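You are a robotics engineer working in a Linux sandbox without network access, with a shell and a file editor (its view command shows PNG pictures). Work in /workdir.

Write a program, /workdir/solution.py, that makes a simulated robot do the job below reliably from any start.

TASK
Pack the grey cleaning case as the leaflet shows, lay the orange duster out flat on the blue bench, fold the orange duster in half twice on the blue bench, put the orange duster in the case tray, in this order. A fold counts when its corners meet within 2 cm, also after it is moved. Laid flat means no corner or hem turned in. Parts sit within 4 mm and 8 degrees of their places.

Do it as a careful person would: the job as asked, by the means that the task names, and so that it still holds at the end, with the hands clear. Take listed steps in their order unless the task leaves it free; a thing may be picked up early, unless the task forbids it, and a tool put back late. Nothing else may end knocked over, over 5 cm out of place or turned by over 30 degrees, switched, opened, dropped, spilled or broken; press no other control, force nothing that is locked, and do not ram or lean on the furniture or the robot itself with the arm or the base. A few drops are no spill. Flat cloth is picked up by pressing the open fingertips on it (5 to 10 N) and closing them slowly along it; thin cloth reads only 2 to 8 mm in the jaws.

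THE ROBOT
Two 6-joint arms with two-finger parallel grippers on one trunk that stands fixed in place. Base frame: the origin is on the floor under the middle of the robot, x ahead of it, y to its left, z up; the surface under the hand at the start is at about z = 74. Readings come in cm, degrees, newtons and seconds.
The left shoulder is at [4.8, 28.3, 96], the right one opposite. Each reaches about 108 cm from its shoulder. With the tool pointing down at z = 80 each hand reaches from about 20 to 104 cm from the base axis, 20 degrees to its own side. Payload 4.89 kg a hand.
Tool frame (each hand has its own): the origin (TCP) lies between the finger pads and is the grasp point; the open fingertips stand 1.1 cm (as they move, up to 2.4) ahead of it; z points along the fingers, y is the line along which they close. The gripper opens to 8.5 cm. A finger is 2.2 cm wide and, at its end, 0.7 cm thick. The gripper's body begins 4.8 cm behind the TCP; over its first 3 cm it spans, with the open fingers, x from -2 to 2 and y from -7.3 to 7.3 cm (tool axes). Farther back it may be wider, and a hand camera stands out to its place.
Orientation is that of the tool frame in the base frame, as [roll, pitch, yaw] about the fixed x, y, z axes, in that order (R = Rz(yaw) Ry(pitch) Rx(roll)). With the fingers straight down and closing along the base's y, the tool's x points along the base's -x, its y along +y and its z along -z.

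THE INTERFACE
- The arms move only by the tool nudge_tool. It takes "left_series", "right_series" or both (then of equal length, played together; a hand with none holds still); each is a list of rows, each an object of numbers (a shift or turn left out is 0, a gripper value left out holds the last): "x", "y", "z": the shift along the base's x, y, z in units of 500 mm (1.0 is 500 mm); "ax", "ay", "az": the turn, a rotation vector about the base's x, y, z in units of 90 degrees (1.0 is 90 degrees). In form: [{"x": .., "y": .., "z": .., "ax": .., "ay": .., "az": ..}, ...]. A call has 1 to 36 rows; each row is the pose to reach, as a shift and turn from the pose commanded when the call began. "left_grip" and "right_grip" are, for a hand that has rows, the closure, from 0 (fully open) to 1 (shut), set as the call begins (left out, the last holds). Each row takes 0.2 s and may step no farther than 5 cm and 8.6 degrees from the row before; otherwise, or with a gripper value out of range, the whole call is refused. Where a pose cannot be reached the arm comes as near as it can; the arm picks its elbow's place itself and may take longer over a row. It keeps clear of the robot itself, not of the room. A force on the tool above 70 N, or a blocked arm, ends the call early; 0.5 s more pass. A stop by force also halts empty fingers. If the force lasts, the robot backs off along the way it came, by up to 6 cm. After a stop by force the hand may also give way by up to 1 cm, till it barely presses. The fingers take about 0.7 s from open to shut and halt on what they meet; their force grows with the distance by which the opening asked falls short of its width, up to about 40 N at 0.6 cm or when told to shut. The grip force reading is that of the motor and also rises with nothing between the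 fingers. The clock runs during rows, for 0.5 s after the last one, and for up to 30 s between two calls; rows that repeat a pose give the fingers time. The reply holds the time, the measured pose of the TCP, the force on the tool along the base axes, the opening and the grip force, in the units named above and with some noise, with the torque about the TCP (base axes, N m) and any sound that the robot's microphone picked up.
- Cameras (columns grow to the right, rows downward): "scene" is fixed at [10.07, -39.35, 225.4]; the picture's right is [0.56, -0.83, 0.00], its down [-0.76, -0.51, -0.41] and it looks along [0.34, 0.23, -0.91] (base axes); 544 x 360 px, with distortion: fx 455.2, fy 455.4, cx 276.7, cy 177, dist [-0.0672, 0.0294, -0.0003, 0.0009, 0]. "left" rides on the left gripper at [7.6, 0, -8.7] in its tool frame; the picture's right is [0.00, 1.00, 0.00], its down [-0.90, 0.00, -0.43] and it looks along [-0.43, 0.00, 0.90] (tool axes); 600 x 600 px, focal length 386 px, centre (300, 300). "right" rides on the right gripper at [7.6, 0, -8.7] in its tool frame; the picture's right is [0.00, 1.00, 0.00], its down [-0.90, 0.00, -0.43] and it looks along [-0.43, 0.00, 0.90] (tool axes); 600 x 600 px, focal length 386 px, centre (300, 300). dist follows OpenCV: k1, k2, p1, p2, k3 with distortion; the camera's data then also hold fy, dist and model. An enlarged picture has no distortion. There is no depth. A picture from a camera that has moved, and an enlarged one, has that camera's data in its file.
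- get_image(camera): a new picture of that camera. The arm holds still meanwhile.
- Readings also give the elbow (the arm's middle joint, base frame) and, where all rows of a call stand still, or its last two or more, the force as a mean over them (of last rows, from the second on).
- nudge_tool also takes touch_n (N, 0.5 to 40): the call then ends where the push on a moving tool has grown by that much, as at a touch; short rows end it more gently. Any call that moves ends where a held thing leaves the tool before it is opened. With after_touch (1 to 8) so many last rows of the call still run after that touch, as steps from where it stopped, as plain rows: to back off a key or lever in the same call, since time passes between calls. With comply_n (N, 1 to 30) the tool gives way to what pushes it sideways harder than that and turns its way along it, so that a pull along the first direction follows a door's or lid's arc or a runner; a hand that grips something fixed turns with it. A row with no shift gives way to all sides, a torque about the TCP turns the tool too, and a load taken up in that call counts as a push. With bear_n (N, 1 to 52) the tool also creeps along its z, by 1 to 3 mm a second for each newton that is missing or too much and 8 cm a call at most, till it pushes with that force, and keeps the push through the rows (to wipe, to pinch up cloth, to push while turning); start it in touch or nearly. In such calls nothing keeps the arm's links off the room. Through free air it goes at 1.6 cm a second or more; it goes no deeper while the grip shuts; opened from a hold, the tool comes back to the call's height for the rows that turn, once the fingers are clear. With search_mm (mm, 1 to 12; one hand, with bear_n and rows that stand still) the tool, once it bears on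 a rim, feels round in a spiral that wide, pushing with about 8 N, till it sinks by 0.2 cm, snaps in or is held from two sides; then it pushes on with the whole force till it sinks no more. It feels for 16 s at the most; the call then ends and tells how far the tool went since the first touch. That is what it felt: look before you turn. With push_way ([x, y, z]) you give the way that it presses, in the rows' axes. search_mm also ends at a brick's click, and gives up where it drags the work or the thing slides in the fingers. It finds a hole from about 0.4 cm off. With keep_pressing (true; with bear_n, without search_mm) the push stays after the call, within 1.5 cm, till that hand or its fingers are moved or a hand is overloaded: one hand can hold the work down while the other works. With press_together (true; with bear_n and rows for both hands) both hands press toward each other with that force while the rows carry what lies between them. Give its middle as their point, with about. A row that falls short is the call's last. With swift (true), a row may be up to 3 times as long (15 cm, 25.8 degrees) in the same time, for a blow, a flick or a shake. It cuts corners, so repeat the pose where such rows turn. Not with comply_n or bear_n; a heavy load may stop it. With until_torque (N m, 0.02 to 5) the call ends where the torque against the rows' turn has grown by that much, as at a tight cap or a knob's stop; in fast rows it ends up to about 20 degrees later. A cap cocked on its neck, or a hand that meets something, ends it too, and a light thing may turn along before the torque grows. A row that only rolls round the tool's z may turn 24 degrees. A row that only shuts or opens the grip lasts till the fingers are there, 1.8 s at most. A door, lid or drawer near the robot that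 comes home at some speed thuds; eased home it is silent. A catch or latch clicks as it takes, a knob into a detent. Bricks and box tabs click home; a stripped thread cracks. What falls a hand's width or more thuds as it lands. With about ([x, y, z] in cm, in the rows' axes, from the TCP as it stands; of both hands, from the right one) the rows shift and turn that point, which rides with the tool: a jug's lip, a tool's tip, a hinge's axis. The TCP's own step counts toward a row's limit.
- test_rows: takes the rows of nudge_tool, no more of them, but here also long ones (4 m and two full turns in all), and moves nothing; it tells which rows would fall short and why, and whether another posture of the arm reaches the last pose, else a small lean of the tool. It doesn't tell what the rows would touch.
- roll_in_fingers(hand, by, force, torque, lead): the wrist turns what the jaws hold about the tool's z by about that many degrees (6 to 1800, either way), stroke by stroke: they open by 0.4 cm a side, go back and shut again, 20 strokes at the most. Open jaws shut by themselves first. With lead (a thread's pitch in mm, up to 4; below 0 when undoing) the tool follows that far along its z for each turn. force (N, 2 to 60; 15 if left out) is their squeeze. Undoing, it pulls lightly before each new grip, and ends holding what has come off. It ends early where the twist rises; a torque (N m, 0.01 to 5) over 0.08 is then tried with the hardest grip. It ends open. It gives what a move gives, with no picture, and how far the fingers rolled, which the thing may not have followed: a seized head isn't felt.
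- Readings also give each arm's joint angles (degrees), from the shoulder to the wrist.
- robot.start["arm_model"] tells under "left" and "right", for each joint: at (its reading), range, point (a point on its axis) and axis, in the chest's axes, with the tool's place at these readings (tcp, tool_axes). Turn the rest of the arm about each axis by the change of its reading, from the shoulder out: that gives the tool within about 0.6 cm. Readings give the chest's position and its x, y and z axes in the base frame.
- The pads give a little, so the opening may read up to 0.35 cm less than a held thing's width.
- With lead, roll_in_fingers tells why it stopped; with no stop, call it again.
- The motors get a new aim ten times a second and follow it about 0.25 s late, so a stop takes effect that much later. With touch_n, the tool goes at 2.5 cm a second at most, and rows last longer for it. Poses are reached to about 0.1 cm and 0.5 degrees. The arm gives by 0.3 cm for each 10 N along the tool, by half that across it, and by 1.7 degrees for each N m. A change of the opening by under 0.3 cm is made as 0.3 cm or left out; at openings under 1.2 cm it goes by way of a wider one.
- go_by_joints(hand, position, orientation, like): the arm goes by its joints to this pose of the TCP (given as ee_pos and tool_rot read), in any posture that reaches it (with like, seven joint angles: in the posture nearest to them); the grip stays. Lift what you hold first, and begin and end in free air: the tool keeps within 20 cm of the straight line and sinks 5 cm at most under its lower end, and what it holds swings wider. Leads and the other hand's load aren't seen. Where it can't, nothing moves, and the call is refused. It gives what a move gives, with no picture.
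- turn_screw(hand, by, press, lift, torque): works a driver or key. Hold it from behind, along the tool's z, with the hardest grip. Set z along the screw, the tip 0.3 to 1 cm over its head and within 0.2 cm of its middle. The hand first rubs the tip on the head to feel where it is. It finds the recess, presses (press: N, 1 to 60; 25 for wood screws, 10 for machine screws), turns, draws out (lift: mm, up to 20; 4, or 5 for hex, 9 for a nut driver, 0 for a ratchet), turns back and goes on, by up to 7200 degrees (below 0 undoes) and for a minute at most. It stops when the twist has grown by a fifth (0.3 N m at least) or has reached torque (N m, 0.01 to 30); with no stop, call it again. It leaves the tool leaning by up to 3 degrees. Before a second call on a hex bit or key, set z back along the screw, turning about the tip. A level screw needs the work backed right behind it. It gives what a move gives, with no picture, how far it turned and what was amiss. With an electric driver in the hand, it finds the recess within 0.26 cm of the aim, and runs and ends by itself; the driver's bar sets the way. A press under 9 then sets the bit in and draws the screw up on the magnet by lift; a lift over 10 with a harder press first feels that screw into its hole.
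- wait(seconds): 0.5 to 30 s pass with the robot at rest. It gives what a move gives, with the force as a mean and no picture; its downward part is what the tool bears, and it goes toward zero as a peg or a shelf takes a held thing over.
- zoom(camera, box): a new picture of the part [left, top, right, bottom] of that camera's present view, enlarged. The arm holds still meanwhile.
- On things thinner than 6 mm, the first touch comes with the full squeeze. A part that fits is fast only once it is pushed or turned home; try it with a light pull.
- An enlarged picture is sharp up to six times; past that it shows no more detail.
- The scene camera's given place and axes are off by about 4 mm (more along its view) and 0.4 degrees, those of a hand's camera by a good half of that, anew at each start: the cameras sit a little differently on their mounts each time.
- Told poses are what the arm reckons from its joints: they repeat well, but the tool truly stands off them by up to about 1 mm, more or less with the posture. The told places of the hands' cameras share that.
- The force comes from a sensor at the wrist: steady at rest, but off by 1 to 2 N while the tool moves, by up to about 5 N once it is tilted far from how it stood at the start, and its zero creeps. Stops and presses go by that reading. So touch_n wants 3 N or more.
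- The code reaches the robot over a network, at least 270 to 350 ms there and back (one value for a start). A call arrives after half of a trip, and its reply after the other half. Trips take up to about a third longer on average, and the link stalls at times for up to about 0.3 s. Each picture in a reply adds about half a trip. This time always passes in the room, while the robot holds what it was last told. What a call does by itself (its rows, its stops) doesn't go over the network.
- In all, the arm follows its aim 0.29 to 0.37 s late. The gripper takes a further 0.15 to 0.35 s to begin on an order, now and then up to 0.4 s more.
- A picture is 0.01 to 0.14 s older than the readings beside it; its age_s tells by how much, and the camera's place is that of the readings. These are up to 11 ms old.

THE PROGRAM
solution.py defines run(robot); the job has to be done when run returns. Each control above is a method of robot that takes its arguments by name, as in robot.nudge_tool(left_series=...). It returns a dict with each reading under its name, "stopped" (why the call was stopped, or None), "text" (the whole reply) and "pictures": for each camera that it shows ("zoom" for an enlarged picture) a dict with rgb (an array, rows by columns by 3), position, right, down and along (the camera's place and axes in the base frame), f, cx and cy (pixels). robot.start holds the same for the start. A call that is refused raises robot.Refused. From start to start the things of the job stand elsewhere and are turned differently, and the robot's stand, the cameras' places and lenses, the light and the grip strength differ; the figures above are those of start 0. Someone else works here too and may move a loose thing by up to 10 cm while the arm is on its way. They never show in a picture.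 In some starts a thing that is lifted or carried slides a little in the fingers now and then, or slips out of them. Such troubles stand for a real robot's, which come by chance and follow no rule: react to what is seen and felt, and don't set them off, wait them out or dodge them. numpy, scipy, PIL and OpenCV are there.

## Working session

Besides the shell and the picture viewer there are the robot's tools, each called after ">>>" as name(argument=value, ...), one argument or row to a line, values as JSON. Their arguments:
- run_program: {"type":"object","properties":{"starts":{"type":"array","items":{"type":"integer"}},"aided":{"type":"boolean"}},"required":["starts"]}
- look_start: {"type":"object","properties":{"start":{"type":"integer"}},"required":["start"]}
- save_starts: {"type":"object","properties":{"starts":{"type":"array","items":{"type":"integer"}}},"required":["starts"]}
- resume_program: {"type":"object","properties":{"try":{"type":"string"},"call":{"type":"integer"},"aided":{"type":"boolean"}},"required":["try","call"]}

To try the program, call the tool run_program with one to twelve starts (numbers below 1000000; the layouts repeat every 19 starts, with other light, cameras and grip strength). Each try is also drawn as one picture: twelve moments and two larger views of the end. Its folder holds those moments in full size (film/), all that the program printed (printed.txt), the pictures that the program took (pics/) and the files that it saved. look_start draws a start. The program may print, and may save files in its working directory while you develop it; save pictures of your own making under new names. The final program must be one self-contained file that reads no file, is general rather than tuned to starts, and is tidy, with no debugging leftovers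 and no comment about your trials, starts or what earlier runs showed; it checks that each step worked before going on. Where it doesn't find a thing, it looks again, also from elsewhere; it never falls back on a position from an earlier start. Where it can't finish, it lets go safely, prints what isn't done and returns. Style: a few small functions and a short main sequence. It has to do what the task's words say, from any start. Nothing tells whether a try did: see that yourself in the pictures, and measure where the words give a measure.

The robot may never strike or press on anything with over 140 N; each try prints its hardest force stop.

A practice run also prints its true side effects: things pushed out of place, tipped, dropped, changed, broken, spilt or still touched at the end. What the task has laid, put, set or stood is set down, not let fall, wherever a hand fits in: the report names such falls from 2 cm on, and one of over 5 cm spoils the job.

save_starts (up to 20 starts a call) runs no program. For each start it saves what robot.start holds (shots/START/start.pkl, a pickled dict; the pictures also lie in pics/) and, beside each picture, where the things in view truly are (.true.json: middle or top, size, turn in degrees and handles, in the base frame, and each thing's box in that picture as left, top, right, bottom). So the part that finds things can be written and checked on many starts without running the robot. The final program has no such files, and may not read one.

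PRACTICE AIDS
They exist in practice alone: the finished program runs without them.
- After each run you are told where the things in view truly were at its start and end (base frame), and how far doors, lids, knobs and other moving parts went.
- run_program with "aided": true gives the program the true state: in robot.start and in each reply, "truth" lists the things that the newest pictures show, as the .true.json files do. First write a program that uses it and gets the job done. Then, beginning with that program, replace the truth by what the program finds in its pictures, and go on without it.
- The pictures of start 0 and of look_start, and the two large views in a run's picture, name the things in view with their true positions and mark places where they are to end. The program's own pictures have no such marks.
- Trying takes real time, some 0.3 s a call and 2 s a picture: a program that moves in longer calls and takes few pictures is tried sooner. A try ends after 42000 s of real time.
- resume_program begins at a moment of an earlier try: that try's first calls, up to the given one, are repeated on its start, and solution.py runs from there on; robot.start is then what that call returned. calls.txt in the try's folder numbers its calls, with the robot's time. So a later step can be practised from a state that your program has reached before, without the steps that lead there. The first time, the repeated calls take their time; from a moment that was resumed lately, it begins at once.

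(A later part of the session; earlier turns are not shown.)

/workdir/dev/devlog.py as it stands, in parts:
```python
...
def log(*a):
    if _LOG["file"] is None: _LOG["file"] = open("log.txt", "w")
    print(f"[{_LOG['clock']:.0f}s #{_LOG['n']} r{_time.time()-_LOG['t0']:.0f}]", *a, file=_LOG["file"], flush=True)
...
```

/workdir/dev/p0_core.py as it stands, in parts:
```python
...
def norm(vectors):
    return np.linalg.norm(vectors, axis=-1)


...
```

```bash
cd /workdir; grep -h "REC" runs/078_start91/log.txt runs/078_start94/log.txt runs/078_start97/log.txt runs/078_start89/log.txt | cut -c1-220; grep -h "SQ True" runs/078_start*/log.txt | cut -c1-260
```

```text
[569s #238 r1001] REC 1 flat 0 0 [[54.9, 25.2, 0.1], [54.4, -4.4, 0.2], [83.1, -5.8, 0.1], [84.2, 23.6, 0.5]] [29.1 29.6] [0.3 0.9 0.4 0.7]
[616s #255 r1213] REC 1 one 1.0 2 [[50.8, 16.3, 1.0], [50.7, -13.3, 0.3], [50.8, -13.7, 0.1], [50.8, 15.8, 0.1]] [14.6 29.9] [0.3 0.2 0.2 0.5]
[644s #264 r1305] REC 1 turned 1.0 2 [[77.4, 7.5, 1.0], [47.9, 7.4, 0.0], [47.5, 7.3, -0.5], [76.9, 7.5, 0.1]] [14.9 30.1] [0.2 0.3 0.5 0.7]
[684s #281 r1477] REC 1 two 2.1 6 [[77.9, 7.6, 0.6], [78.9, 7.3, 0.9], [79.1, 7.2, 1.2], [77.4, 7.7, 0.1]] [15.2 15.2] [0.3 0.5 0.5 0.3]
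[713s #293 r1536] REC 1 slid 2.6 6 [[48.2, -0.6, 0.3], [47.7, 0.3, 0.6], [47.8, 0.5, 1.2], [48.9, -0.9, -0.7]] [15.5 15.2] [0.7 0.5 0.5 0.2]
[761s #311 r1742] REC 1 tray 2.1 6 [[56.7, -30.8, 1.2], [57.1, -30.1, 1.4], [57.1, -30.0, 1.9], [56.8, -31.5, 0.5]] [15.6 15.3] [0.6 0.4 0.5 0.6]
[860s #337 r2246] REC 1 flat 0 0 [[39.3, 23.2, 0.1], [67.8, 24.9, 0.1], [70.8, -3.5, 0.6], [41.7, -6.0, 0.5]] [29.3 29.2] [1.1 0.4 0.4 0.4]
[907s #354 r2423] REC 1 one 1.0 2 [[35.8, 15.9, 1.4], [36.1, 15.0, 1.0], [35.8, -13.6, 0.1], [35.7, -13.4, 0.8]] [29.8 14.7] [0.5 0.5 0.4 0.3]
[935s #363 r2516] REC 1 turned 1.8 2 [[62.0, 7.4, 1.3], [61.0, 7.0, 1.1], [33.7, 7.4, -1.5], [32.8, 7.5, 0.1]] [14.9 29.8] [0.2 0.3 0.6 0.6]
[979s #382 r2706] REC 1 two 3.0 6 [[62.7, 8.0, 0.2], [62.3, 8.1, 0.2], [62.5, 6.8, 2.5], [64.2, 7.1, 0.1]] [15.1 15.4] [0.3 0.3 0.2 1.3]
[1177s #458 r3366] REC 2 flat 0 0 [[38.6, 24.0, 0.1], [67.1, 24.0, 0.1], [68.6, -4.9, 0.9], [39.2, -5.1, 0.4]] [29.6 29.2] [1.  0.2 0.7 0.4]
[1223s #475 r3536] REC 2 one 1.2 2 [[35.7, 16.0, 1.3], [36.2, 15.0, 1.0], [35.6, -13.9, 0.1], [35.7, -13.3, 0.9]] [14.7 30. ] [0.3 0.3 0.3 0.6]
[1255s #486 r3650] REC 2 turned 1.7 2 [[62.4, 7.3, 1.3], [61.3, 6.8, 1.1], [33.5, 7.2, -1.3], [33.3, 7.2, 0.4]] [14.9 30. ] [0.1 0.5 0.3 0.8]
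[1295s #503 r3823] REC 2 two 2.7 6 [[62.3, 8.1, 0.5], [61.8, 8.0, 0.4], [63.8, 6.4, 1.4], [64.0, 6.6, 0.1]] [15.7 15. ] [1.4 0.3 0.5 0.3]
[2056s #789 r6783] REC 3 flat 0 0 [[68.3, 25.1, 0.1], [39.5, 24.1, 0.7], [39.9, -5.2, 0.6], [69.0, -4.3, 0.1]] [29.5 29.2] [0.7 0.6 0.4 1.1]
[2096s #805 r6918] REC 3 one 1.1 2 [[36.0, 16.1, 0.1], [35.9, 15.5, 1.0], [35.8, -13.9, 1.4], [35.6, -13.3, 0.7]] [29.8 14.6] [1.3 0.4 0.3 0.4]
[2131s #818 r7038] REC 3 turned 1.0 2 [[62.5, 6.7, 0.1], [62.0, 6.8, 1.0], [32.7, 7.2, 0.9], [33.2, 7.3, 0.3]] [29.8 14.9] [0.3 0.4 1.2 0.7]
[2176s #837 r7198] REC 3 two 0.9 6 [[63.5, 7.0, 0.1], [63.2, 7.2, 0.5], [63.6, 7.1, 0.7], [63.1, 7.1, 0.9]] [15.1 15.4] [0.7 0.4 0.4 0.3]
[2232s #861 r7342] REC 3 slid 1.3 6 [[32.1, -0.3, -0.4], [32.1, -0.7, 0.3], [31.9, -0.4, 0.5], [32.3, -0.8, 0.8]] [14.9 15.2] [0.5 0.3 0.4 0.5]
[2279s #879 r7519] REC 3 tray 1.2 6 [[41.6, -29.5, 0.5], [41.5, -29.8, 0.9], [41.6, -29.5, 1.1], [41.5, -30.4, 1.3]] [15.  15.6] [0.1 0.5 0.5 0.7]
[625s #260 r1304] REC 1 flat 0 0 [[42.4, -0.2, 0.1], [42.2, 29.2, 0.1], [71.1, 29.8, 0.1], [71.7, 0.6, 0.1]] [29.3 29.2] [0.7 0.8 0.2 0.5]
[670s #277 r1488] REC 1 one 0.4 2 [[35.4, -3.7, 0.3], [35.7, 25.9, 0.4], [35.7, 26.2, 0.2], [35.4, -3.4, 0.1]] [14.7 29.8] [0.5 0.4 0.5 0.2]
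[698s #286 r1554] REC 1 turned 0.4! 2 [[32.5, 14.1, -0.2], [62.0, 14.3, 0.4], [62.4, 14.3, 0.2], [32.8, 14.1, -0.3]] [14.8 25.3] [0.4 0.2 0.4 5.5]
[1189s #474 r3288] REC 2 flat 0 0 [[40.8, 3.4, 0.5], [39.7, 32.7, 1.0], [68.0, 34.7, 0.1], [70.0, 5.2, 0.1]] [29.6 28.9] [0.5 0.6 0.3 0.7]
[1234s #491 r3474] REC 2 one 1.2 2 [[35.5, -3.9, 0.8], [36.0, 25.5, 1.3], [35.6, 26.1, 0.4], [35.4, -3.6, 0.2]] [14.6 29.9] [0.3 0.5 0.5 0.3]
[1262s #500 r3568] REC 2 turned 1.0! 2 [[32.6, 14.1, 0.1], [62.0, 14.1, 1.3], [62.5, 14.5, 0.5], [33.0, 14.2, -0.5]] [21.7 14.9] [0.3 0.3 2.2 0.3]
[1665s #651 r5168] REC 3 flat 0 0 [[39.6, 32.0, 0.3], [68.9, 31.9, 0.5], [68.7, 2.8, 0.1], [39.9, 3.1, 0.1]] [29.3 29.5] [0.6 0.8 0.6 0.6]
[1710s #668 r5359] REC 3 one 0.9 2 [[36.0, 26.2, 0.8], [35.7, 25.8, 0.1], [35.6, -3.3, 0.6], [35.5, -2.9, 0.7]] [14.5 29.9] [0.6 0.5 1.2 0.3]
[1738s #677 r5457] REC 3 turned 0.7 2 [[62.0, 14.3, 0.8], [61.8, 14.4, 0.1], [32.5, 13.5, -0.3], [33.0, 13.6, -0.1]] [14.6 30. ] [0.5 0.4 1.2 0.4]
[1781s #696 r5647] REC 3 two 0.9 6 [[63.5, 13.8, 0.7], [63.4, 14.1, 0.1], [63.1, 14.1, 0.9], [63.4, 14.2, 0.7]] [15.1 15.2] [0.3 0.3 0.6 0.8]
[1810s #708 r5716] REC 3 slid 1.5 6 [[32.5, 7.5, 0.3], [32.9, 7.3, -0.8], [32.7, 7.0, 0.7], [32.5, 7.1, 0.4]] [15.1 14.8] [0.6 0.5 0.3 1.5]
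[1856s #726 r5937] REC 3 tray 0.6 6 [[42.2, -20.0, 0.9], [42.0, -20.4, 0.5], [41.9, -20.5, 1.1], [41.9, -20.2, 0.9]] [15.3 15.3] [0.8 0.7 0.5 0.4]
[632s #254 r1508] REC 1 flat 0 0 [[74.8, -4.4, 0.6], [73.7, 25.0, 0.1], [45.2, 24.5, 0.3], [45.7, -5.1, 0.6]] [29.5 29.2] [1.1 0.6 0.2 0.4]
[678s #271 r1696] REC 1 one 0.7 2 [[40.5, -13.7, 0.1], [40.6, 16.0, 0.2], [40.6, 16.1, 0.8], [40.6, -13.5, 0.8]] [29.8 14.6] [0.5 0.5 0.3 0.2]
[709s #282 r1792] REC 1 turned 1.2 2 [[37.7, 7.2, -1.1], [66.8, 7.3, 0.2], [67.0, 7.2, 0.8], [37.5, 7.2, 0.1]] [29.8 14.9] [0.3 0.4 0.6 0.4]
[750s #299 r1962] REC 1 two 1.3 6 [[67.8, 7.2, 1.4], [67.7, 7.3, 0.1], [68.0, 7.1, 0.5], [68.0, 7.1, 0.7]] [14.8 15.2] [0.3 0.2 0.2 0.4]
[1254s #494 r3643] REC 2 flat 0 0 [[43.2, 22.2, 0.6], [42.3, -6.7, 0.1], [71.4, -7.9, 0.2], [72.4, 21.3, 0.4]] [29.  29.4] [0.5 0.6 0.5 0.3]
[1299s #511 r3839] REC 2 one 0.5 2 [[40.7, 15.9, 0.8], [40.8, -13.1, 0.3], [40.5, -13.5, 0.1], [40.6, 15.9, 0.5]] [29.7 14.6] [0.4 0.5 0.4 0.2]
[1330s #522 r3959] REC 2 turned 0.5 2 [[66.8, 7.1, 0.8], [38.1, 7.0, -0.8], [38.1, 7.3, -1.2], [66.8, 7.3, 0.5]] [14.7 29.9] [0.6 1.3 0.3 0.5]
[1375s #541 r4168] REC 2 two 1.8 6 [[68.0, 7.2, 0.6], [67.7, 6.8, 1.8], [67.4, 7.1, 2.0], [67.9, 7.4, 0.3]] [14.9 15.1] [0.3 0.4 0.4 0.3]
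[3493s #1363 r10904] REC 3 flat 0 0 [[46.4, -5.2, 0.2], [44.6, 23.4, 1.6], [73.2, 26.8, 0.5], [75.4, -2.4, 0.1]] [29.5 29.3] [0.4 1.1 0.2 0.9]
[3540s #1381 r11048] REC 3 one 2.1 2 [[40.7, -13.8, 1.2], [41.1, 15.2, 1.8], [40.5, 16.3, 0.1], [40.7, -13.4, 0.4]] [14.6 30. ] [0.4 0.4 0.5 0.3]
[3573s #1393 r11130] REC 3 turned 2.1 2 [[37.4, 7.4, 0.4], [66.1, 6.9, 1.8], [67.2, 7.4, 0.1], [37.8, 7.2, -0.1]] [14.9 29.9] [0.9 0.2 0.4 0.3]
[3613s #1410 r11256] REC 3 two 1.4 6 [[67.8, 7.3, 1.0], [67.8, 7.3, 0.8], [68.1, 7.3, 0.1], [67.0, 7.3, 1.0]] [14.6 15.2] [0.3 0.2 0.2 0.5]
[3648s #1425 r11330] REC 3 slid 1.8 6 [[37.2, 0.0, 0.9], [37.2, 0.1, 0.7], [37.1, 0.3, -0.5], [37.8, -0.5, 1.0]] [14.9 14.9] [0.4 0.4 0.2 0.4]
[3694s #1443 r11534] REC 3 tray 1.6 6 [[47.0, -29.9, 1.2], [47.1, -29.8, 1.1], [47.1, -29.6, 0.5], [46.9, -30.9, 1.4]] [15.1 14.9] [0.6 0.4 0.4 0.4]
[516s #202 r1002] SQ True 0.997 [29.5 29.1] [0.4 1.1 0.2 0.6] [[73.0, 25.5], [43.9, 25.3], [44.1, -4.2], [73.2, -4.0]] [[44.0, -4.5, 0.1], [73.3, -4.0, 0.1], [73.1, 25.6, 0.1], [43.9, 24.4, 0.1]]
[632s #254 r1508] SQ True 0.979 [29.5 29.2] [1.1 0.6 0.2 0.4] [[74.0, 25.1], [44.8, 24.4], [45.6, -5.1], [74.8, -4.3]] [[74.8, -4.4, 0.6], [73.7, 25.0, 0.1], [45.2, 24.5, 0.3], [45.7, -5.1, 0.6]]
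[1107s #438 r3198] SQ True 0.983 [29.2 29.3] [0.2 0.4 2.2 0.4] [[45.2, 24.3], [44.6, -5.0], [73.9, -5.5], [74.4, 23.8]] [[44.8, -5.0, 0.5], [71.7, -3.1, 0.1], [74.5, 24.1, 0.3], [45.1, 24.3, 0.7]]
[1254s #494 r3643] SQ True 0.986 [29.  29.4] [0.5 0.6 0.5 0.3] [[43.2, 22.4], [42.0, -7.0], [71.0, -8.2], [72.2, 21.2]] [[43.2, 22.2, 0.6], [42.3, -6.7, 0.1], [71.4, -7.9, 0.2], [72.4, 21.3, 0.4]]
[2312s #891 r7662] SQ True 0.976 [28.9 29.7] [0.3 0.7 0.3 3.3] [[47.8, 26.3], [47.4, -3.4], [76.3, -3.8], [76.8, 25.9]] [[47.6, 26.2, 0.5], [47.7, -3.3, 0.1], [76.4, -4.0, 0.3], [72.8, 21.9, 0.1]]
[2420s #936 r7894] SQ True 0.978 [29.1 29.5] [0.2 0.6 0.2 3.1] [[47.4, 25.2], [47.1, -4.3], [76.3, -4.6], [76.6, 24.9]] [[47.3, 25.3, 0.5], [47.3, -4.0, 0.1], [76.5, -4.7, 0.3], [72.6, 21.0, 0.1]]
[2665s #1033 r8660] SQ True 0.985 [29.6 29.2] [1.7 0.2 1.  0.3] [[74.4, 23.5], [45.2, 22.8], [46.0, -6.8], [75.2, -6.1]] [[45.1, 22.9, 0.4], [46.3, -6.3, 0.1], [75.3, -6.2, 0.1], [73.0, 21.8, 0.1]]
[2781s #1078 r8977] SQ True 0.985 [29.1 29.5] [0.8 0.3 1.8 0.1] [[44.1, 24.9], [44.0, -4.6], [73.1, -4.7], [73.2, 24.9]] [[73.4, 25.1, 0.4], [44.1, 24.4, 0.1], [44.0, -4.7, 0.1], [71.7, -2.8, 0.1]]
[2894s #1124 r9284] SQ True 0.985 [29.4 29. ] [1.7 0.3 0.4 0.6] [[74.5, 25.3], [45.4, 24.6], [46.2, -4.8], [75.2, -4.1]] [[45.3, 24.6, 0.4], [46.3, -4.8, 0.1], [75.3, -3.9, 0.1], [72.8, 23.8, 0.1]]
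[3046s #1184 r9700] SQ True 0.979 [29.4 29.2] [1.2 0.5 0.2 2. ] [[76.2, 25.6], [47.0, 24.6], [48.1, -4.8], [77.2, -3.8]] [[48.1, -4.9, 0.5], [74.4, -1.0, 0.1], [75.9, 25.3, 0.1], [47.0, 24.5, 0.1]]
[3155s #1229 r9978] SQ True 0.992 [29.4 29.4] [0.4 0.6 0.2 2. ] [[45.7, 25.8], [45.1, -3.6], [74.5, -4.2], [75.1, 25.2]] [[74.7, -4.3, 0.4], [72.2, 23.1, 0.1], [45.6, 25.8, 0.1], [45.5, -3.8, 0.2]]
[3307s #1290 r10381] SQ True 0.993 [29.4 29.4] [0.4 0.4 0.2 1.9] [[73.0, 24.6], [43.6, 23.9], [44.2, -5.5], [73.6, -4.8]] [[44.1, -5.5, 0.5], [71.7, -3.2, 0.1], [73.2, 24.7, 0.1], [43.5, 23.9, 0.2]]
[3493s #1363 r10904] SQ True 0.994 [29.5 29.3] [0.4 1.1 0.2 0.9] [[73.0, 26.8], [43.9, 24.4], [46.3, -5.0], [75.5, -2.6]] [[46.4, -5.2, 0.2], [44.6, 23.4, 1.6], [73.2, 26.8, 0.5], [75.4, -2.4, 0.1]]
[724s #290 r1325] SQ True 0.979 [29.2 29.3] [0.5 0.3 1.2 0.2] [[49.7, 34.0], [49.4, 4.7], [78.7, 4.5], [78.9, 33.7]] [[49.5, 4.6, 0.1], [78.5, 4.6, 0.1], [79.4, 34.1, 0.4], [50.0, 34.1, 0.3]]
[569s #238 r1001] SQ True 0.983 [29.1 29.6] [0.3 0.9 0.4 0.7] [[55.2, 25.2], [53.9, -4.4], [83.0, -5.7], [84.3, 23.9]] [[54.9, 25.2, 0.1], [54.4, -4.4, 0.2], [83.1, -5.8, 0.1], [84.2, 23.6, 0.5]]
[991s #380 r2949] SQ True 0.972 [29.2 29.5] [0.3 0.4 2.1 1.1] [[44.8, 25.3], [43.4, -4.1], [72.6, -5.4], [73.9, 24.0]] [[73.4, 23.5, 0.1], [70.6, -4.0, 1.5], [43.5, -4.1, 0.2], [44.6, 25.4, 0.1]]
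[1131s #434 r3329] SQ True 1.0 [29.3 29.5] [0.5 0.6 0.4 0.5] [[40.6, 27.6], [39.0, -1.9], [68.3, -3.5], [69.9, 26.0]] [[68.1, -3.8, 0.1], [39.1, -1.7, 0.5], [40.3, 27.3, 0.1], [69.9, 25.9, 0.1]]
[860s #337 r2246] SQ True 0.99 [29.3 29.2] [1.1 0.4 0.4 0.4] [[68.3, 25.8], [39.2, 23.2], [41.8, -6.0], [71.0, -3.4]] [[39.3, 23.2, 0.1], [67.8, 24.9, 0.1], [70.8, -3.5, 0.6], [41.7, -6.0, 0.5]]
[1177s #458 r3366] SQ True 0.994 [29.6 29.2] [1.  0.2 0.7 0.4] [[67.9, 24.6], [38.7, 23.9], [39.4, -5.6], [68.6, -4.9]] [[38.6, 24.0, 0.1], [67.1, 24.0, 0.1], [68.6, -4.9, 0.9], [39.2, -5.1, 0.4]]
[1900s #726 r6341] SQ True 0.95 [29.4 28.8] [1.8 0.6 0.6 0.9] [[69.8, 26.1], [41.0, 25.2], [41.9, -4.2], [70.7, -3.3]] [[67.0, 25.7, 0.1], [41.4, 25.1, 0.7], [41.6, -4.0, 0.7], [70.5, -3.4, 0.1]]
[2056s #789 r6783] SQ True 0.989 [29.5 29.2] [0.7 0.6 0.4 1.1] [[68.4, 25.1], [39.2, 24.2], [40.1, -5.2], [69.3, -4.3]] [[68.3, 25.1, 0.1], [39.5, 24.1, 0.7], [39.9, -5.2, 0.6], [69.0, -4.3, 0.1]]
[1014s #406 r1932] SQ True 0.997 [29.5 29.3] [0.8 0.4 0.7 0.4] [[67.5, 24.6], [38.3, 22.1], [40.8, -7.3], [70.0, -4.8]] [[70.0, -4.8, 0.1], [67.4, 24.6, 0.1], [38.0, 22.2, 0.2], [40.6, -6.7, 0.1]]
[568s #225 r1216] SQ True 0.992 [29.2 29.5] [0.2 0.3 1.9 0.8] [[42.4, 31.3], [42.1, 1.9], [71.4, 1.6], [71.6, 31.1]] [[42.2, 2.1, 1.0], [68.6, 4.3, 0.1], [71.5, 31.2, 0.2], [42.1, 31.6, 0.1]]
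[724s #284 r1662] SQ True 0.987 [29.2 29.4] [0.4 0.4 1.9 1. ] [[43.2, 30.3], [42.6, 0.9], [71.8, 0.3], [72.4, 29.7]] [[42.6, 1.2, 0.8], [69.2, 2.9, 0.1], [72.4, 29.5, 0.1], [43.1, 30.6, 0.1]]
[882s #344 r2118] SQ True 0.987 [29.1 29.5] [0.8 0.4 0.9 0.6] [[37.8, 31.0], [37.7, 1.5], [66.8, 1.3], [66.9, 30.8]] [[37.9, 30.4, 1.0], [37.8, 1.6, 0.1], [66.5, 1.7, 0.3], [66.9, 31.0, 0.1]]
[625s #260 r1304] SQ True 0.986 [29.3 29.2] [0.7 0.8 0.2 0.5] [[70.9, 29.8], [41.7, 29.1], [42.5, -0.2], [71.7, 0.6]] [[42.4, -0.2, 0.1], [42.2, 29.2, 0.1], [71.1, 29.8, 0.1], [71.7, 0.6, 0.1]]
[1189s #474 r3288] SQ True 0.986 [29.6 28.9] [0.5 0.6 0.3 0.7] [[68.0, 34.3], [39.2, 32.7], [40.8, 3.2], [69.6, 4.7]] [[40.8, 3.4, 0.5], [39.7, 32.7, 1.0], [68.0, 34.7, 0.1], [70.0, 5.2, 0.1]]
[1665s #651 r5168] SQ True 0.995 [29.3 29.5] [0.6 0.8 0.6 0.6] [[39.5, 32.3], [39.3, 2.8], [68.6, 2.7], [68.8, 32.2]] [[39.6, 32.0, 0.3], [68.9, 31.9, 0.5], [68.7, 2.8, 0.1], [39.9, 3.1, 0.1]]
[524s #211 r1056] SQ True 0.97 [28.8 29.8] [0.4 0.9 0.4 1.1] [[48.9, 27.7], [47.6, -2.1], [76.4, -3.3], [77.6, 26.4]] [[48.0, -2.2, 0.2], [75.8, -3.4, 0.5], [77.5, 25.8, 0.1], [48.5, 27.6, 0.1]]
[877s #342 r2345] SQ True 0.994 [29.5 29.2] [1.1 0.5 0.4 0.4] [[68.1, 33.6], [38.9, 32.9], [39.6, 3.4], [68.8, 4.1]] [[68.7, 3.9, 0.1], [67.8, 33.1, 0.1], [38.7, 32.7, 0.1], [39.4, 3.5, 0.1]]
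```

```bash
cd /workdir; cat > /tmp/sm.py <<'E'
import re,glob,sys,ast,numpy as np
np.set_printoptions(suppress=True,linewidth=220,precision=1,floatmode='fixed')
def parse(l):
    m=re.search(r'SQ (\w+) [\d.]+ \[.*?\] \[(.*?)\] (\[\[.*?\]\]) (\[\[.*?\]\])',l)
    lack=np.array(m[2].split(),float); fr=np.array(ast.literal_eval(m[3])); c=np.array(ast.literal_eval(m[4]))
    far=np.argsort(-fr[:,0])[:2]; near=np.argsort(-fr[:,0])[2:]
    o=[far[np.argmax(fr[far,1])],near[np.argmax(fr[near,1])],near[np.argmin(fr[near,1])],far[np.argmin(fr[far,1])]]
    k=[np.argmin(np.linalg.norm(c[:,:2]-fr[i],axis=1)) for i in o]
    return lack[o], np.linalg.norm(c[k,:2]-fr[o],axis=1), c[k,2]
for tag in sys.argv[1:]:
  for run in sorted(glob.glob(f'/workdir/runs/{tag}_*')):
    L=[l for l in open(run+'/log.txt') if ' SQ ' in l]
    for a,b in zip(L,L[1:]):
        if 'SQ True' in b:
            A,B=parse(a),parse(b)
            print(run.split('start')[1],re.search(r'#\d+',a)[0].ljust(6),'lack',A[0],'tip',A[1],'z',A[2],' -> lack',B[0],'tip',B[1],'z',B[2],'BAD' if B[0].max()>1.25 else '')
E
python3 /tmp/sm.py 077 078
```

```text
76 #175   lack [0.4 0.6 0.4 0.8] tip [0.3 0.1 0.1 0.3] z [0.1 0.1 0.1 0.1]  -> lack [0.5 0.7 0.5 0.6] tip [0.0 0.3 0.2 0.4] z [0.1 0.1 0.1 0.1] 
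77 #426   lack [0.6 1.1 0.3 0.8] tip [0.2 1.1 0.1 0.4] z [0.1 1.5 0.5 0.4]  -> lack [0.7 1.1 0.3 0.8] tip [0.1 1.1 0.1 0.5] z [0.1 1.8 0.5 0.4] 
78 #878   lack [0.7 0.4 0.6 0.5] tip [0.3 0.1 0.2 0.2] z [0.1 0.1 0.1 0.1]  -> lack [0.3 0.4 0.6 0.4] tip [0.1 0.1 0.1 0.3] z [0.1 0.1 0.1 0.1] 
79 #234   lack [0.2 0.4 0.4 0.6] tip [0.4 0.2 0.1 0.2] z [1.2 0.1 0.2 0.1]  -> lack [0.2 0.5 0.5 0.6] tip [0.3 0.1 0.1 0.2] z [0.4 0.1 0.3 0.1] 
80 #219   lack [0.4 1.2 0.6 0.9] tip [0.1 1.1 0.4 1.1] z [0.2 0.1 0.1 1.6]  -> lack [0.9 0.4 0.6 0.6] tip [0.3 0.1 0.2 0.2] z [0.2 0.1 0.1 0.2] 
81 #224   lack [0.5 0.4 0.4 0.4] tip [0.4 0.4 0.2 0.4] z [0.1 0.4 0.1 1.2]  -> lack [0.4 0.7 0.5 0.5] tip [0.5 0.7 0.1 0.3] z [0.1 0.4 0.1 0.5] 
82 #256   lack [0.7 0.4 0.4 2.0] tip [0.3 0.4 0.4 3.0] z [0.7 0.8 0.5 0.1]  -> lack [0.5 0.3 0.6 1.8] tip [0.6 0.6 0.5 2.6] z [0.3 0.1 0.6 0.1] BAD
82 #318   lack [0.9 0.3 0.6 0.5] tip [0.4 0.6 0.8 0.6] z [0.1 0.3 0.1 0.6]  -> lack [0.6 0.3 0.7 0.3] tip [0.4 0.6 0.6 0.2] z [0.2 0.4 0.1 0.3] 
83 #283   lack [0.9 0.6 0.4 1.3] tip [0.5 0.3 0.1 0.9] z [0.1 0.8 0.6 0.1]  -> lack [0.7 0.7 0.5 0.9] tip [0.3 0.4 0.4 0.4] z [0.1 0.7 0.5 0.1] 
84 #230   lack [0.4 0.6 0.5 0.3] tip [0.1 0.0 0.1 0.3] z [0.1 0.1 0.1 0.5]  -> lack [0.5 0.6 0.5 0.5] tip [0.3 0.5 0.2 0.3] z [0.1 0.1 0.1 0.1] 
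85 #217   lack [0.7 0.5 0.6 0.4] tip [1.2 0.2 0.1 0.2] z [1.6 0.2 0.1 0.3]  -> lack [0.5 0.6 0.5 0.6] tip [0.4 0.3 0.0 0.2] z [0.1 0.2 0.1 0.1] 
86 #221   lack [0.5 0.8 0.4 0.7] tip [0.6 0.6 0.1 0.3] z [0.7 0.1 0.4 0.4]  -> lack [0.4 0.8 0.5 0.6] tip [0.6 0.6 0.3 0.5] z [0.5 0.1 0.4 0.2] 
87 #811   lack [1.9 0.3 1.4 0.5] tip [3.1 0.3 1.6 0.1] z [2.3 0.4 1.1 0.3]  -> lack [0.6 0.4 1.1 0.4] tip [0.3 0.4 0.9 0.2] z [0.5 0.5 1.3 0.1] 
88 #186   lack [0.5 1.4 0.4 0.6] tip [0.2 1.0 0.2 0.6] z [0.2 0.1 0.1 1.5]  -> lack [0.4 1.1 0.2 0.6] tip [0.1 0.9 0.3 0.1] z [0.1 0.1 0.1 0.1] 
89 #237   lack [0.8 0.9 0.4 0.3] tip [0.7 0.8 0.5 0.0] z [1.0 0.3 1.1 0.7]  -> lack [1.1 0.6 0.2 0.4] tip [0.3 0.4 0.1 0.1] z [0.1 0.3 0.6 0.6] 
89 #421   lack [0.2 0.3 0.5 2.7] tip [0.2 0.2 0.2 4.3] z [0.9 1.1 0.7 0.1]  -> lack [0.4 0.2 0.4 2.2] tip [0.3 0.1 0.2 3.3] z [0.3 0.7 0.5 0.1] BAD
89 #477   lack [0.8 0.2 1.3 0.4] tip [0.2 0.0 1.1 0.3] z [0.4 0.6 0.1 0.4]  -> lack [0.3 0.5 0.6 0.5] tip [0.2 0.2 0.4 0.5] z [0.4 0.6 0.1 0.2] 
89 #873   lack [3.0 0.4 0.6 0.2] tip [4.8 0.0 0.5 0.2] z [0.1 0.5 0.1 0.4]  -> lack [3.3 0.3 0.7 0.3] tip [5.7 0.2 0.3 0.2] z [0.1 0.5 0.1 0.3] BAD
89 #917   lack [3.2 0.3 0.5 0.2] tip [5.4 0.1 0.3 0.2] z [0.1 0.5 0.1 0.2]  -> lack [3.1 0.2 0.6 0.2] tip [5.6 0.1 0.4 0.2] z [0.1 0.5 0.1 0.3] BAD
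89 #1015  lack [2.7 0.2 1.1 0.4] tip [3.2 0.1 1.0 0.3] z [0.1 0.5 0.1 0.1]  -> lack [1.7 0.2 1.0 0.3] tip [2.2 0.1 0.6 0.1] z [0.1 0.4 0.1 0.1] BAD
89 #1060  lack [0.2 0.8 0.2 1.9] tip [0.2 0.5 0.0 2.5] z [0.4 0.1 0.2 0.1]  -> lack [0.1 0.8 0.3 1.8] tip [0.3 0.5 0.1 2.4] z [0.4 0.1 0.1 0.1] BAD
89 #1105  lack [1.9 0.3 0.5 0.3] tip [2.3 0.0 0.3 0.3] z [0.1 0.3 0.1 0.2]  -> lack [1.7 0.3 0.4 0.6] tip [2.3 0.1 0.1 0.2] z [0.1 0.4 0.1 0.1] BAD
89 #1166  lack [0.6 1.0 0.3 2.3] tip [0.1 0.7 0.0 3.9] z [0.1 0.1 0.4 0.1]  -> lack [1.2 0.5 0.2 2.0] tip [0.4 0.1 0.1 4.0] z [0.1 0.1 0.5 0.1] BAD
89 #1211  lack [2.2 0.5 0.4 0.2] tip [3.9 0.1 0.2 0.1] z [0.1 0.1 0.3 0.6]  -> lack [2.0 0.4 0.6 0.2] tip [3.6 0.1 0.4 0.2] z [0.1 0.1 0.2 0.4] BAD
89 #1272  lack [0.6 0.5 0.2 2.0] tip [0.1 0.1 0.1 2.8] z [0.1 0.1 0.5 0.1]  -> lack [0.4 0.4 0.2 1.9] tip [0.2 0.1 0.1 2.5] z [0.1 0.2 0.5 0.1] BAD
89 #1345  lack [0.5 1.9 0.4 0.9] tip [0.4 2.6 0.2 0.5] z [0.5 1.2 0.1 0.2]  -> lack [0.4 1.1 0.2 0.9] tip [0.2 1.2 0.2 0.2] z [0.5 1.6 0.2 0.1] 
90 #274   lack [0.2 0.7 0.6 1.1] tip [0.5 0.3 0.5 1.3] z [0.5 0.1 0.1 1.3]  -> lack [0.2 0.5 0.3 1.2] tip [0.6 0.3 0.1 0.2] z [0.4 0.3 0.1 0.1] 
91 #222   lack [1.4 0.5 0.9 0.3] tip [1.7 0.2 0.7 0.2] z [1.1 0.1 0.9 0.1]  -> lack [0.7 0.3 0.9 0.4] tip [0.3 0.3 0.5 0.1] z [0.5 0.1 0.2 0.1] 
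93 #364   lack [0.6 0.4 0.5 2.2] tip [0.1 0.3 0.1 2.9] z [0.1 0.1 0.2 1.9]  -> lack [1.1 0.3 0.4 2.1] tip [0.7 0.2 0.1 2.4] z [0.1 0.1 0.2 1.5] BAD
93 #418   lack [0.7 0.4 1.3 0.4] tip [0.3 0.3 1.3 0.1] z [0.1 0.1 1.7 0.1]  -> lack [0.5 0.5 0.6 0.4] tip [0.1 0.4 0.2 0.4] z [0.1 0.1 0.5 0.1] 
94 #321   lack [1.0 0.7 0.5 0.5] tip [1.2 0.4 0.3 0.4] z [1.3 0.1 0.6 0.7]  -> lack [1.1 0.4 0.4 0.4] tip [1.0 0.1 0.1 0.2] z [0.1 0.1 0.5 0.6] 
94 #442   lack [1.5 0.5 0.6 1.0] tip [1.4 0.2 0.1 0.9] z [0.1 0.1 0.6 2.0]  -> lack [1.0 0.2 0.7 0.4] tip [1.0 0.1 0.5 0.0] z [0.1 0.1 0.4 0.9] 
94 #708   lack [2.4 1.4 0.6 1.3] tip [4.0 1.6 0.3 0.8] z [0.1 1.1 0.5 0.1]  -> lack [1.8 0.6 0.6 0.9] tip [2.8 0.4 0.4 0.2] z [0.1 0.7 0.7 0.1] BAD
94 #771   lack [0.5 0.7 0.3 1.3] tip [0.4 0.6 0.2 0.7] z [0.1 0.9 0.6 0.1]  -> lack [0.7 0.6 0.4 1.1] tip [0.1 0.3 0.2 0.3] z [0.1 0.7 0.6 0.1] 
95 #390   lack [0.7 0.4 0.7 0.5] tip [0.2 0.1 0.7 0.2] z [0.4 0.3 0.1 0.1]  -> lack [0.8 0.4 0.7 0.4] tip [0.1 0.3 0.6 0.0] z [0.1 0.2 0.1 0.1] 
96 #209   lack [0.7 0.5 0.7 2.1] tip [0.2 0.1 0.6 3.6] z [0.2 0.2 0.9 0.1]  -> lack [0.8 0.2 0.3 1.9] tip [0.1 0.4 0.2 3.9] z [0.2 0.1 1.0 0.1] BAD
96 #268   lack [0.6 0.4 0.6 2.0] tip [0.2 0.3 0.4 3.8] z [0.2 0.2 0.8 0.1]  -> lack [1.0 0.4 0.4 1.9] tip [0.2 0.3 0.3 3.7] z [0.1 0.1 0.8 0.1] BAD
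96 #328   lack [0.8 0.5 0.7 0.5] tip [0.2 0.3 0.4 0.2] z [0.1 0.9 0.1 0.2]  -> lack [0.6 0.8 0.4 0.9] tip [0.2 0.6 0.1 0.5] z [0.1 1.0 0.1 0.3] 
97 #244   lack [0.4 0.8 0.3 1.0] tip [0.3 0.4 0.2 0.6] z [0.1 0.1 0.3 0.1]  -> lack [0.7 0.8 0.2 0.5] tip [0.2 0.5 0.1 0.0] z [0.1 0.1 0.1 0.1] 
97 #458   lack [0.5 1.2 0.4 0.6] tip [0.2 1.4 0.4 0.5] z [0.1 1.2 0.7 0.5]  -> lack [0.5 0.6 0.3 0.7] tip [0.4 0.5 0.2 0.6] z [0.1 1.0 0.5 0.1] 
97 #632   lack [1.3 0.4 0.7 0.7] tip [1.6 0.1 0.4 0.4] z [1.4 0.3 0.1 0.1]  -> lack [0.6 0.6 0.8 0.6] tip [0.3 0.3 0.7 0.1] z [0.5 0.3 0.1 0.1] 
98 #195   lack [0.8 0.5 0.6 1.2] tip [0.5 0.2 0.1 1.6] z [0.1 0.1 0.1 1.3]  -> lack [1.1 0.4 0.9 0.4] tip [0.6 0.4 0.4 0.6] z [0.1 0.1 0.2 0.5] 
99 #324   lack [0.4 0.5 0.7 0.5] tip [0.9 0.1 0.3 0.1] z [1.7 0.1 0.1 0.1]  -> lack [1.1 0.5 0.4 0.4] tip [0.6 0.3 0.2 0.2] z [0.1 0.1 0.1 0.1] 
```

```bash
cd /workdir; python3 dev/helpers/cp.py a 7 220 078_start89:985:1290 078_start96:170:270 078_start93:325:382
```

```text
(no output)
```

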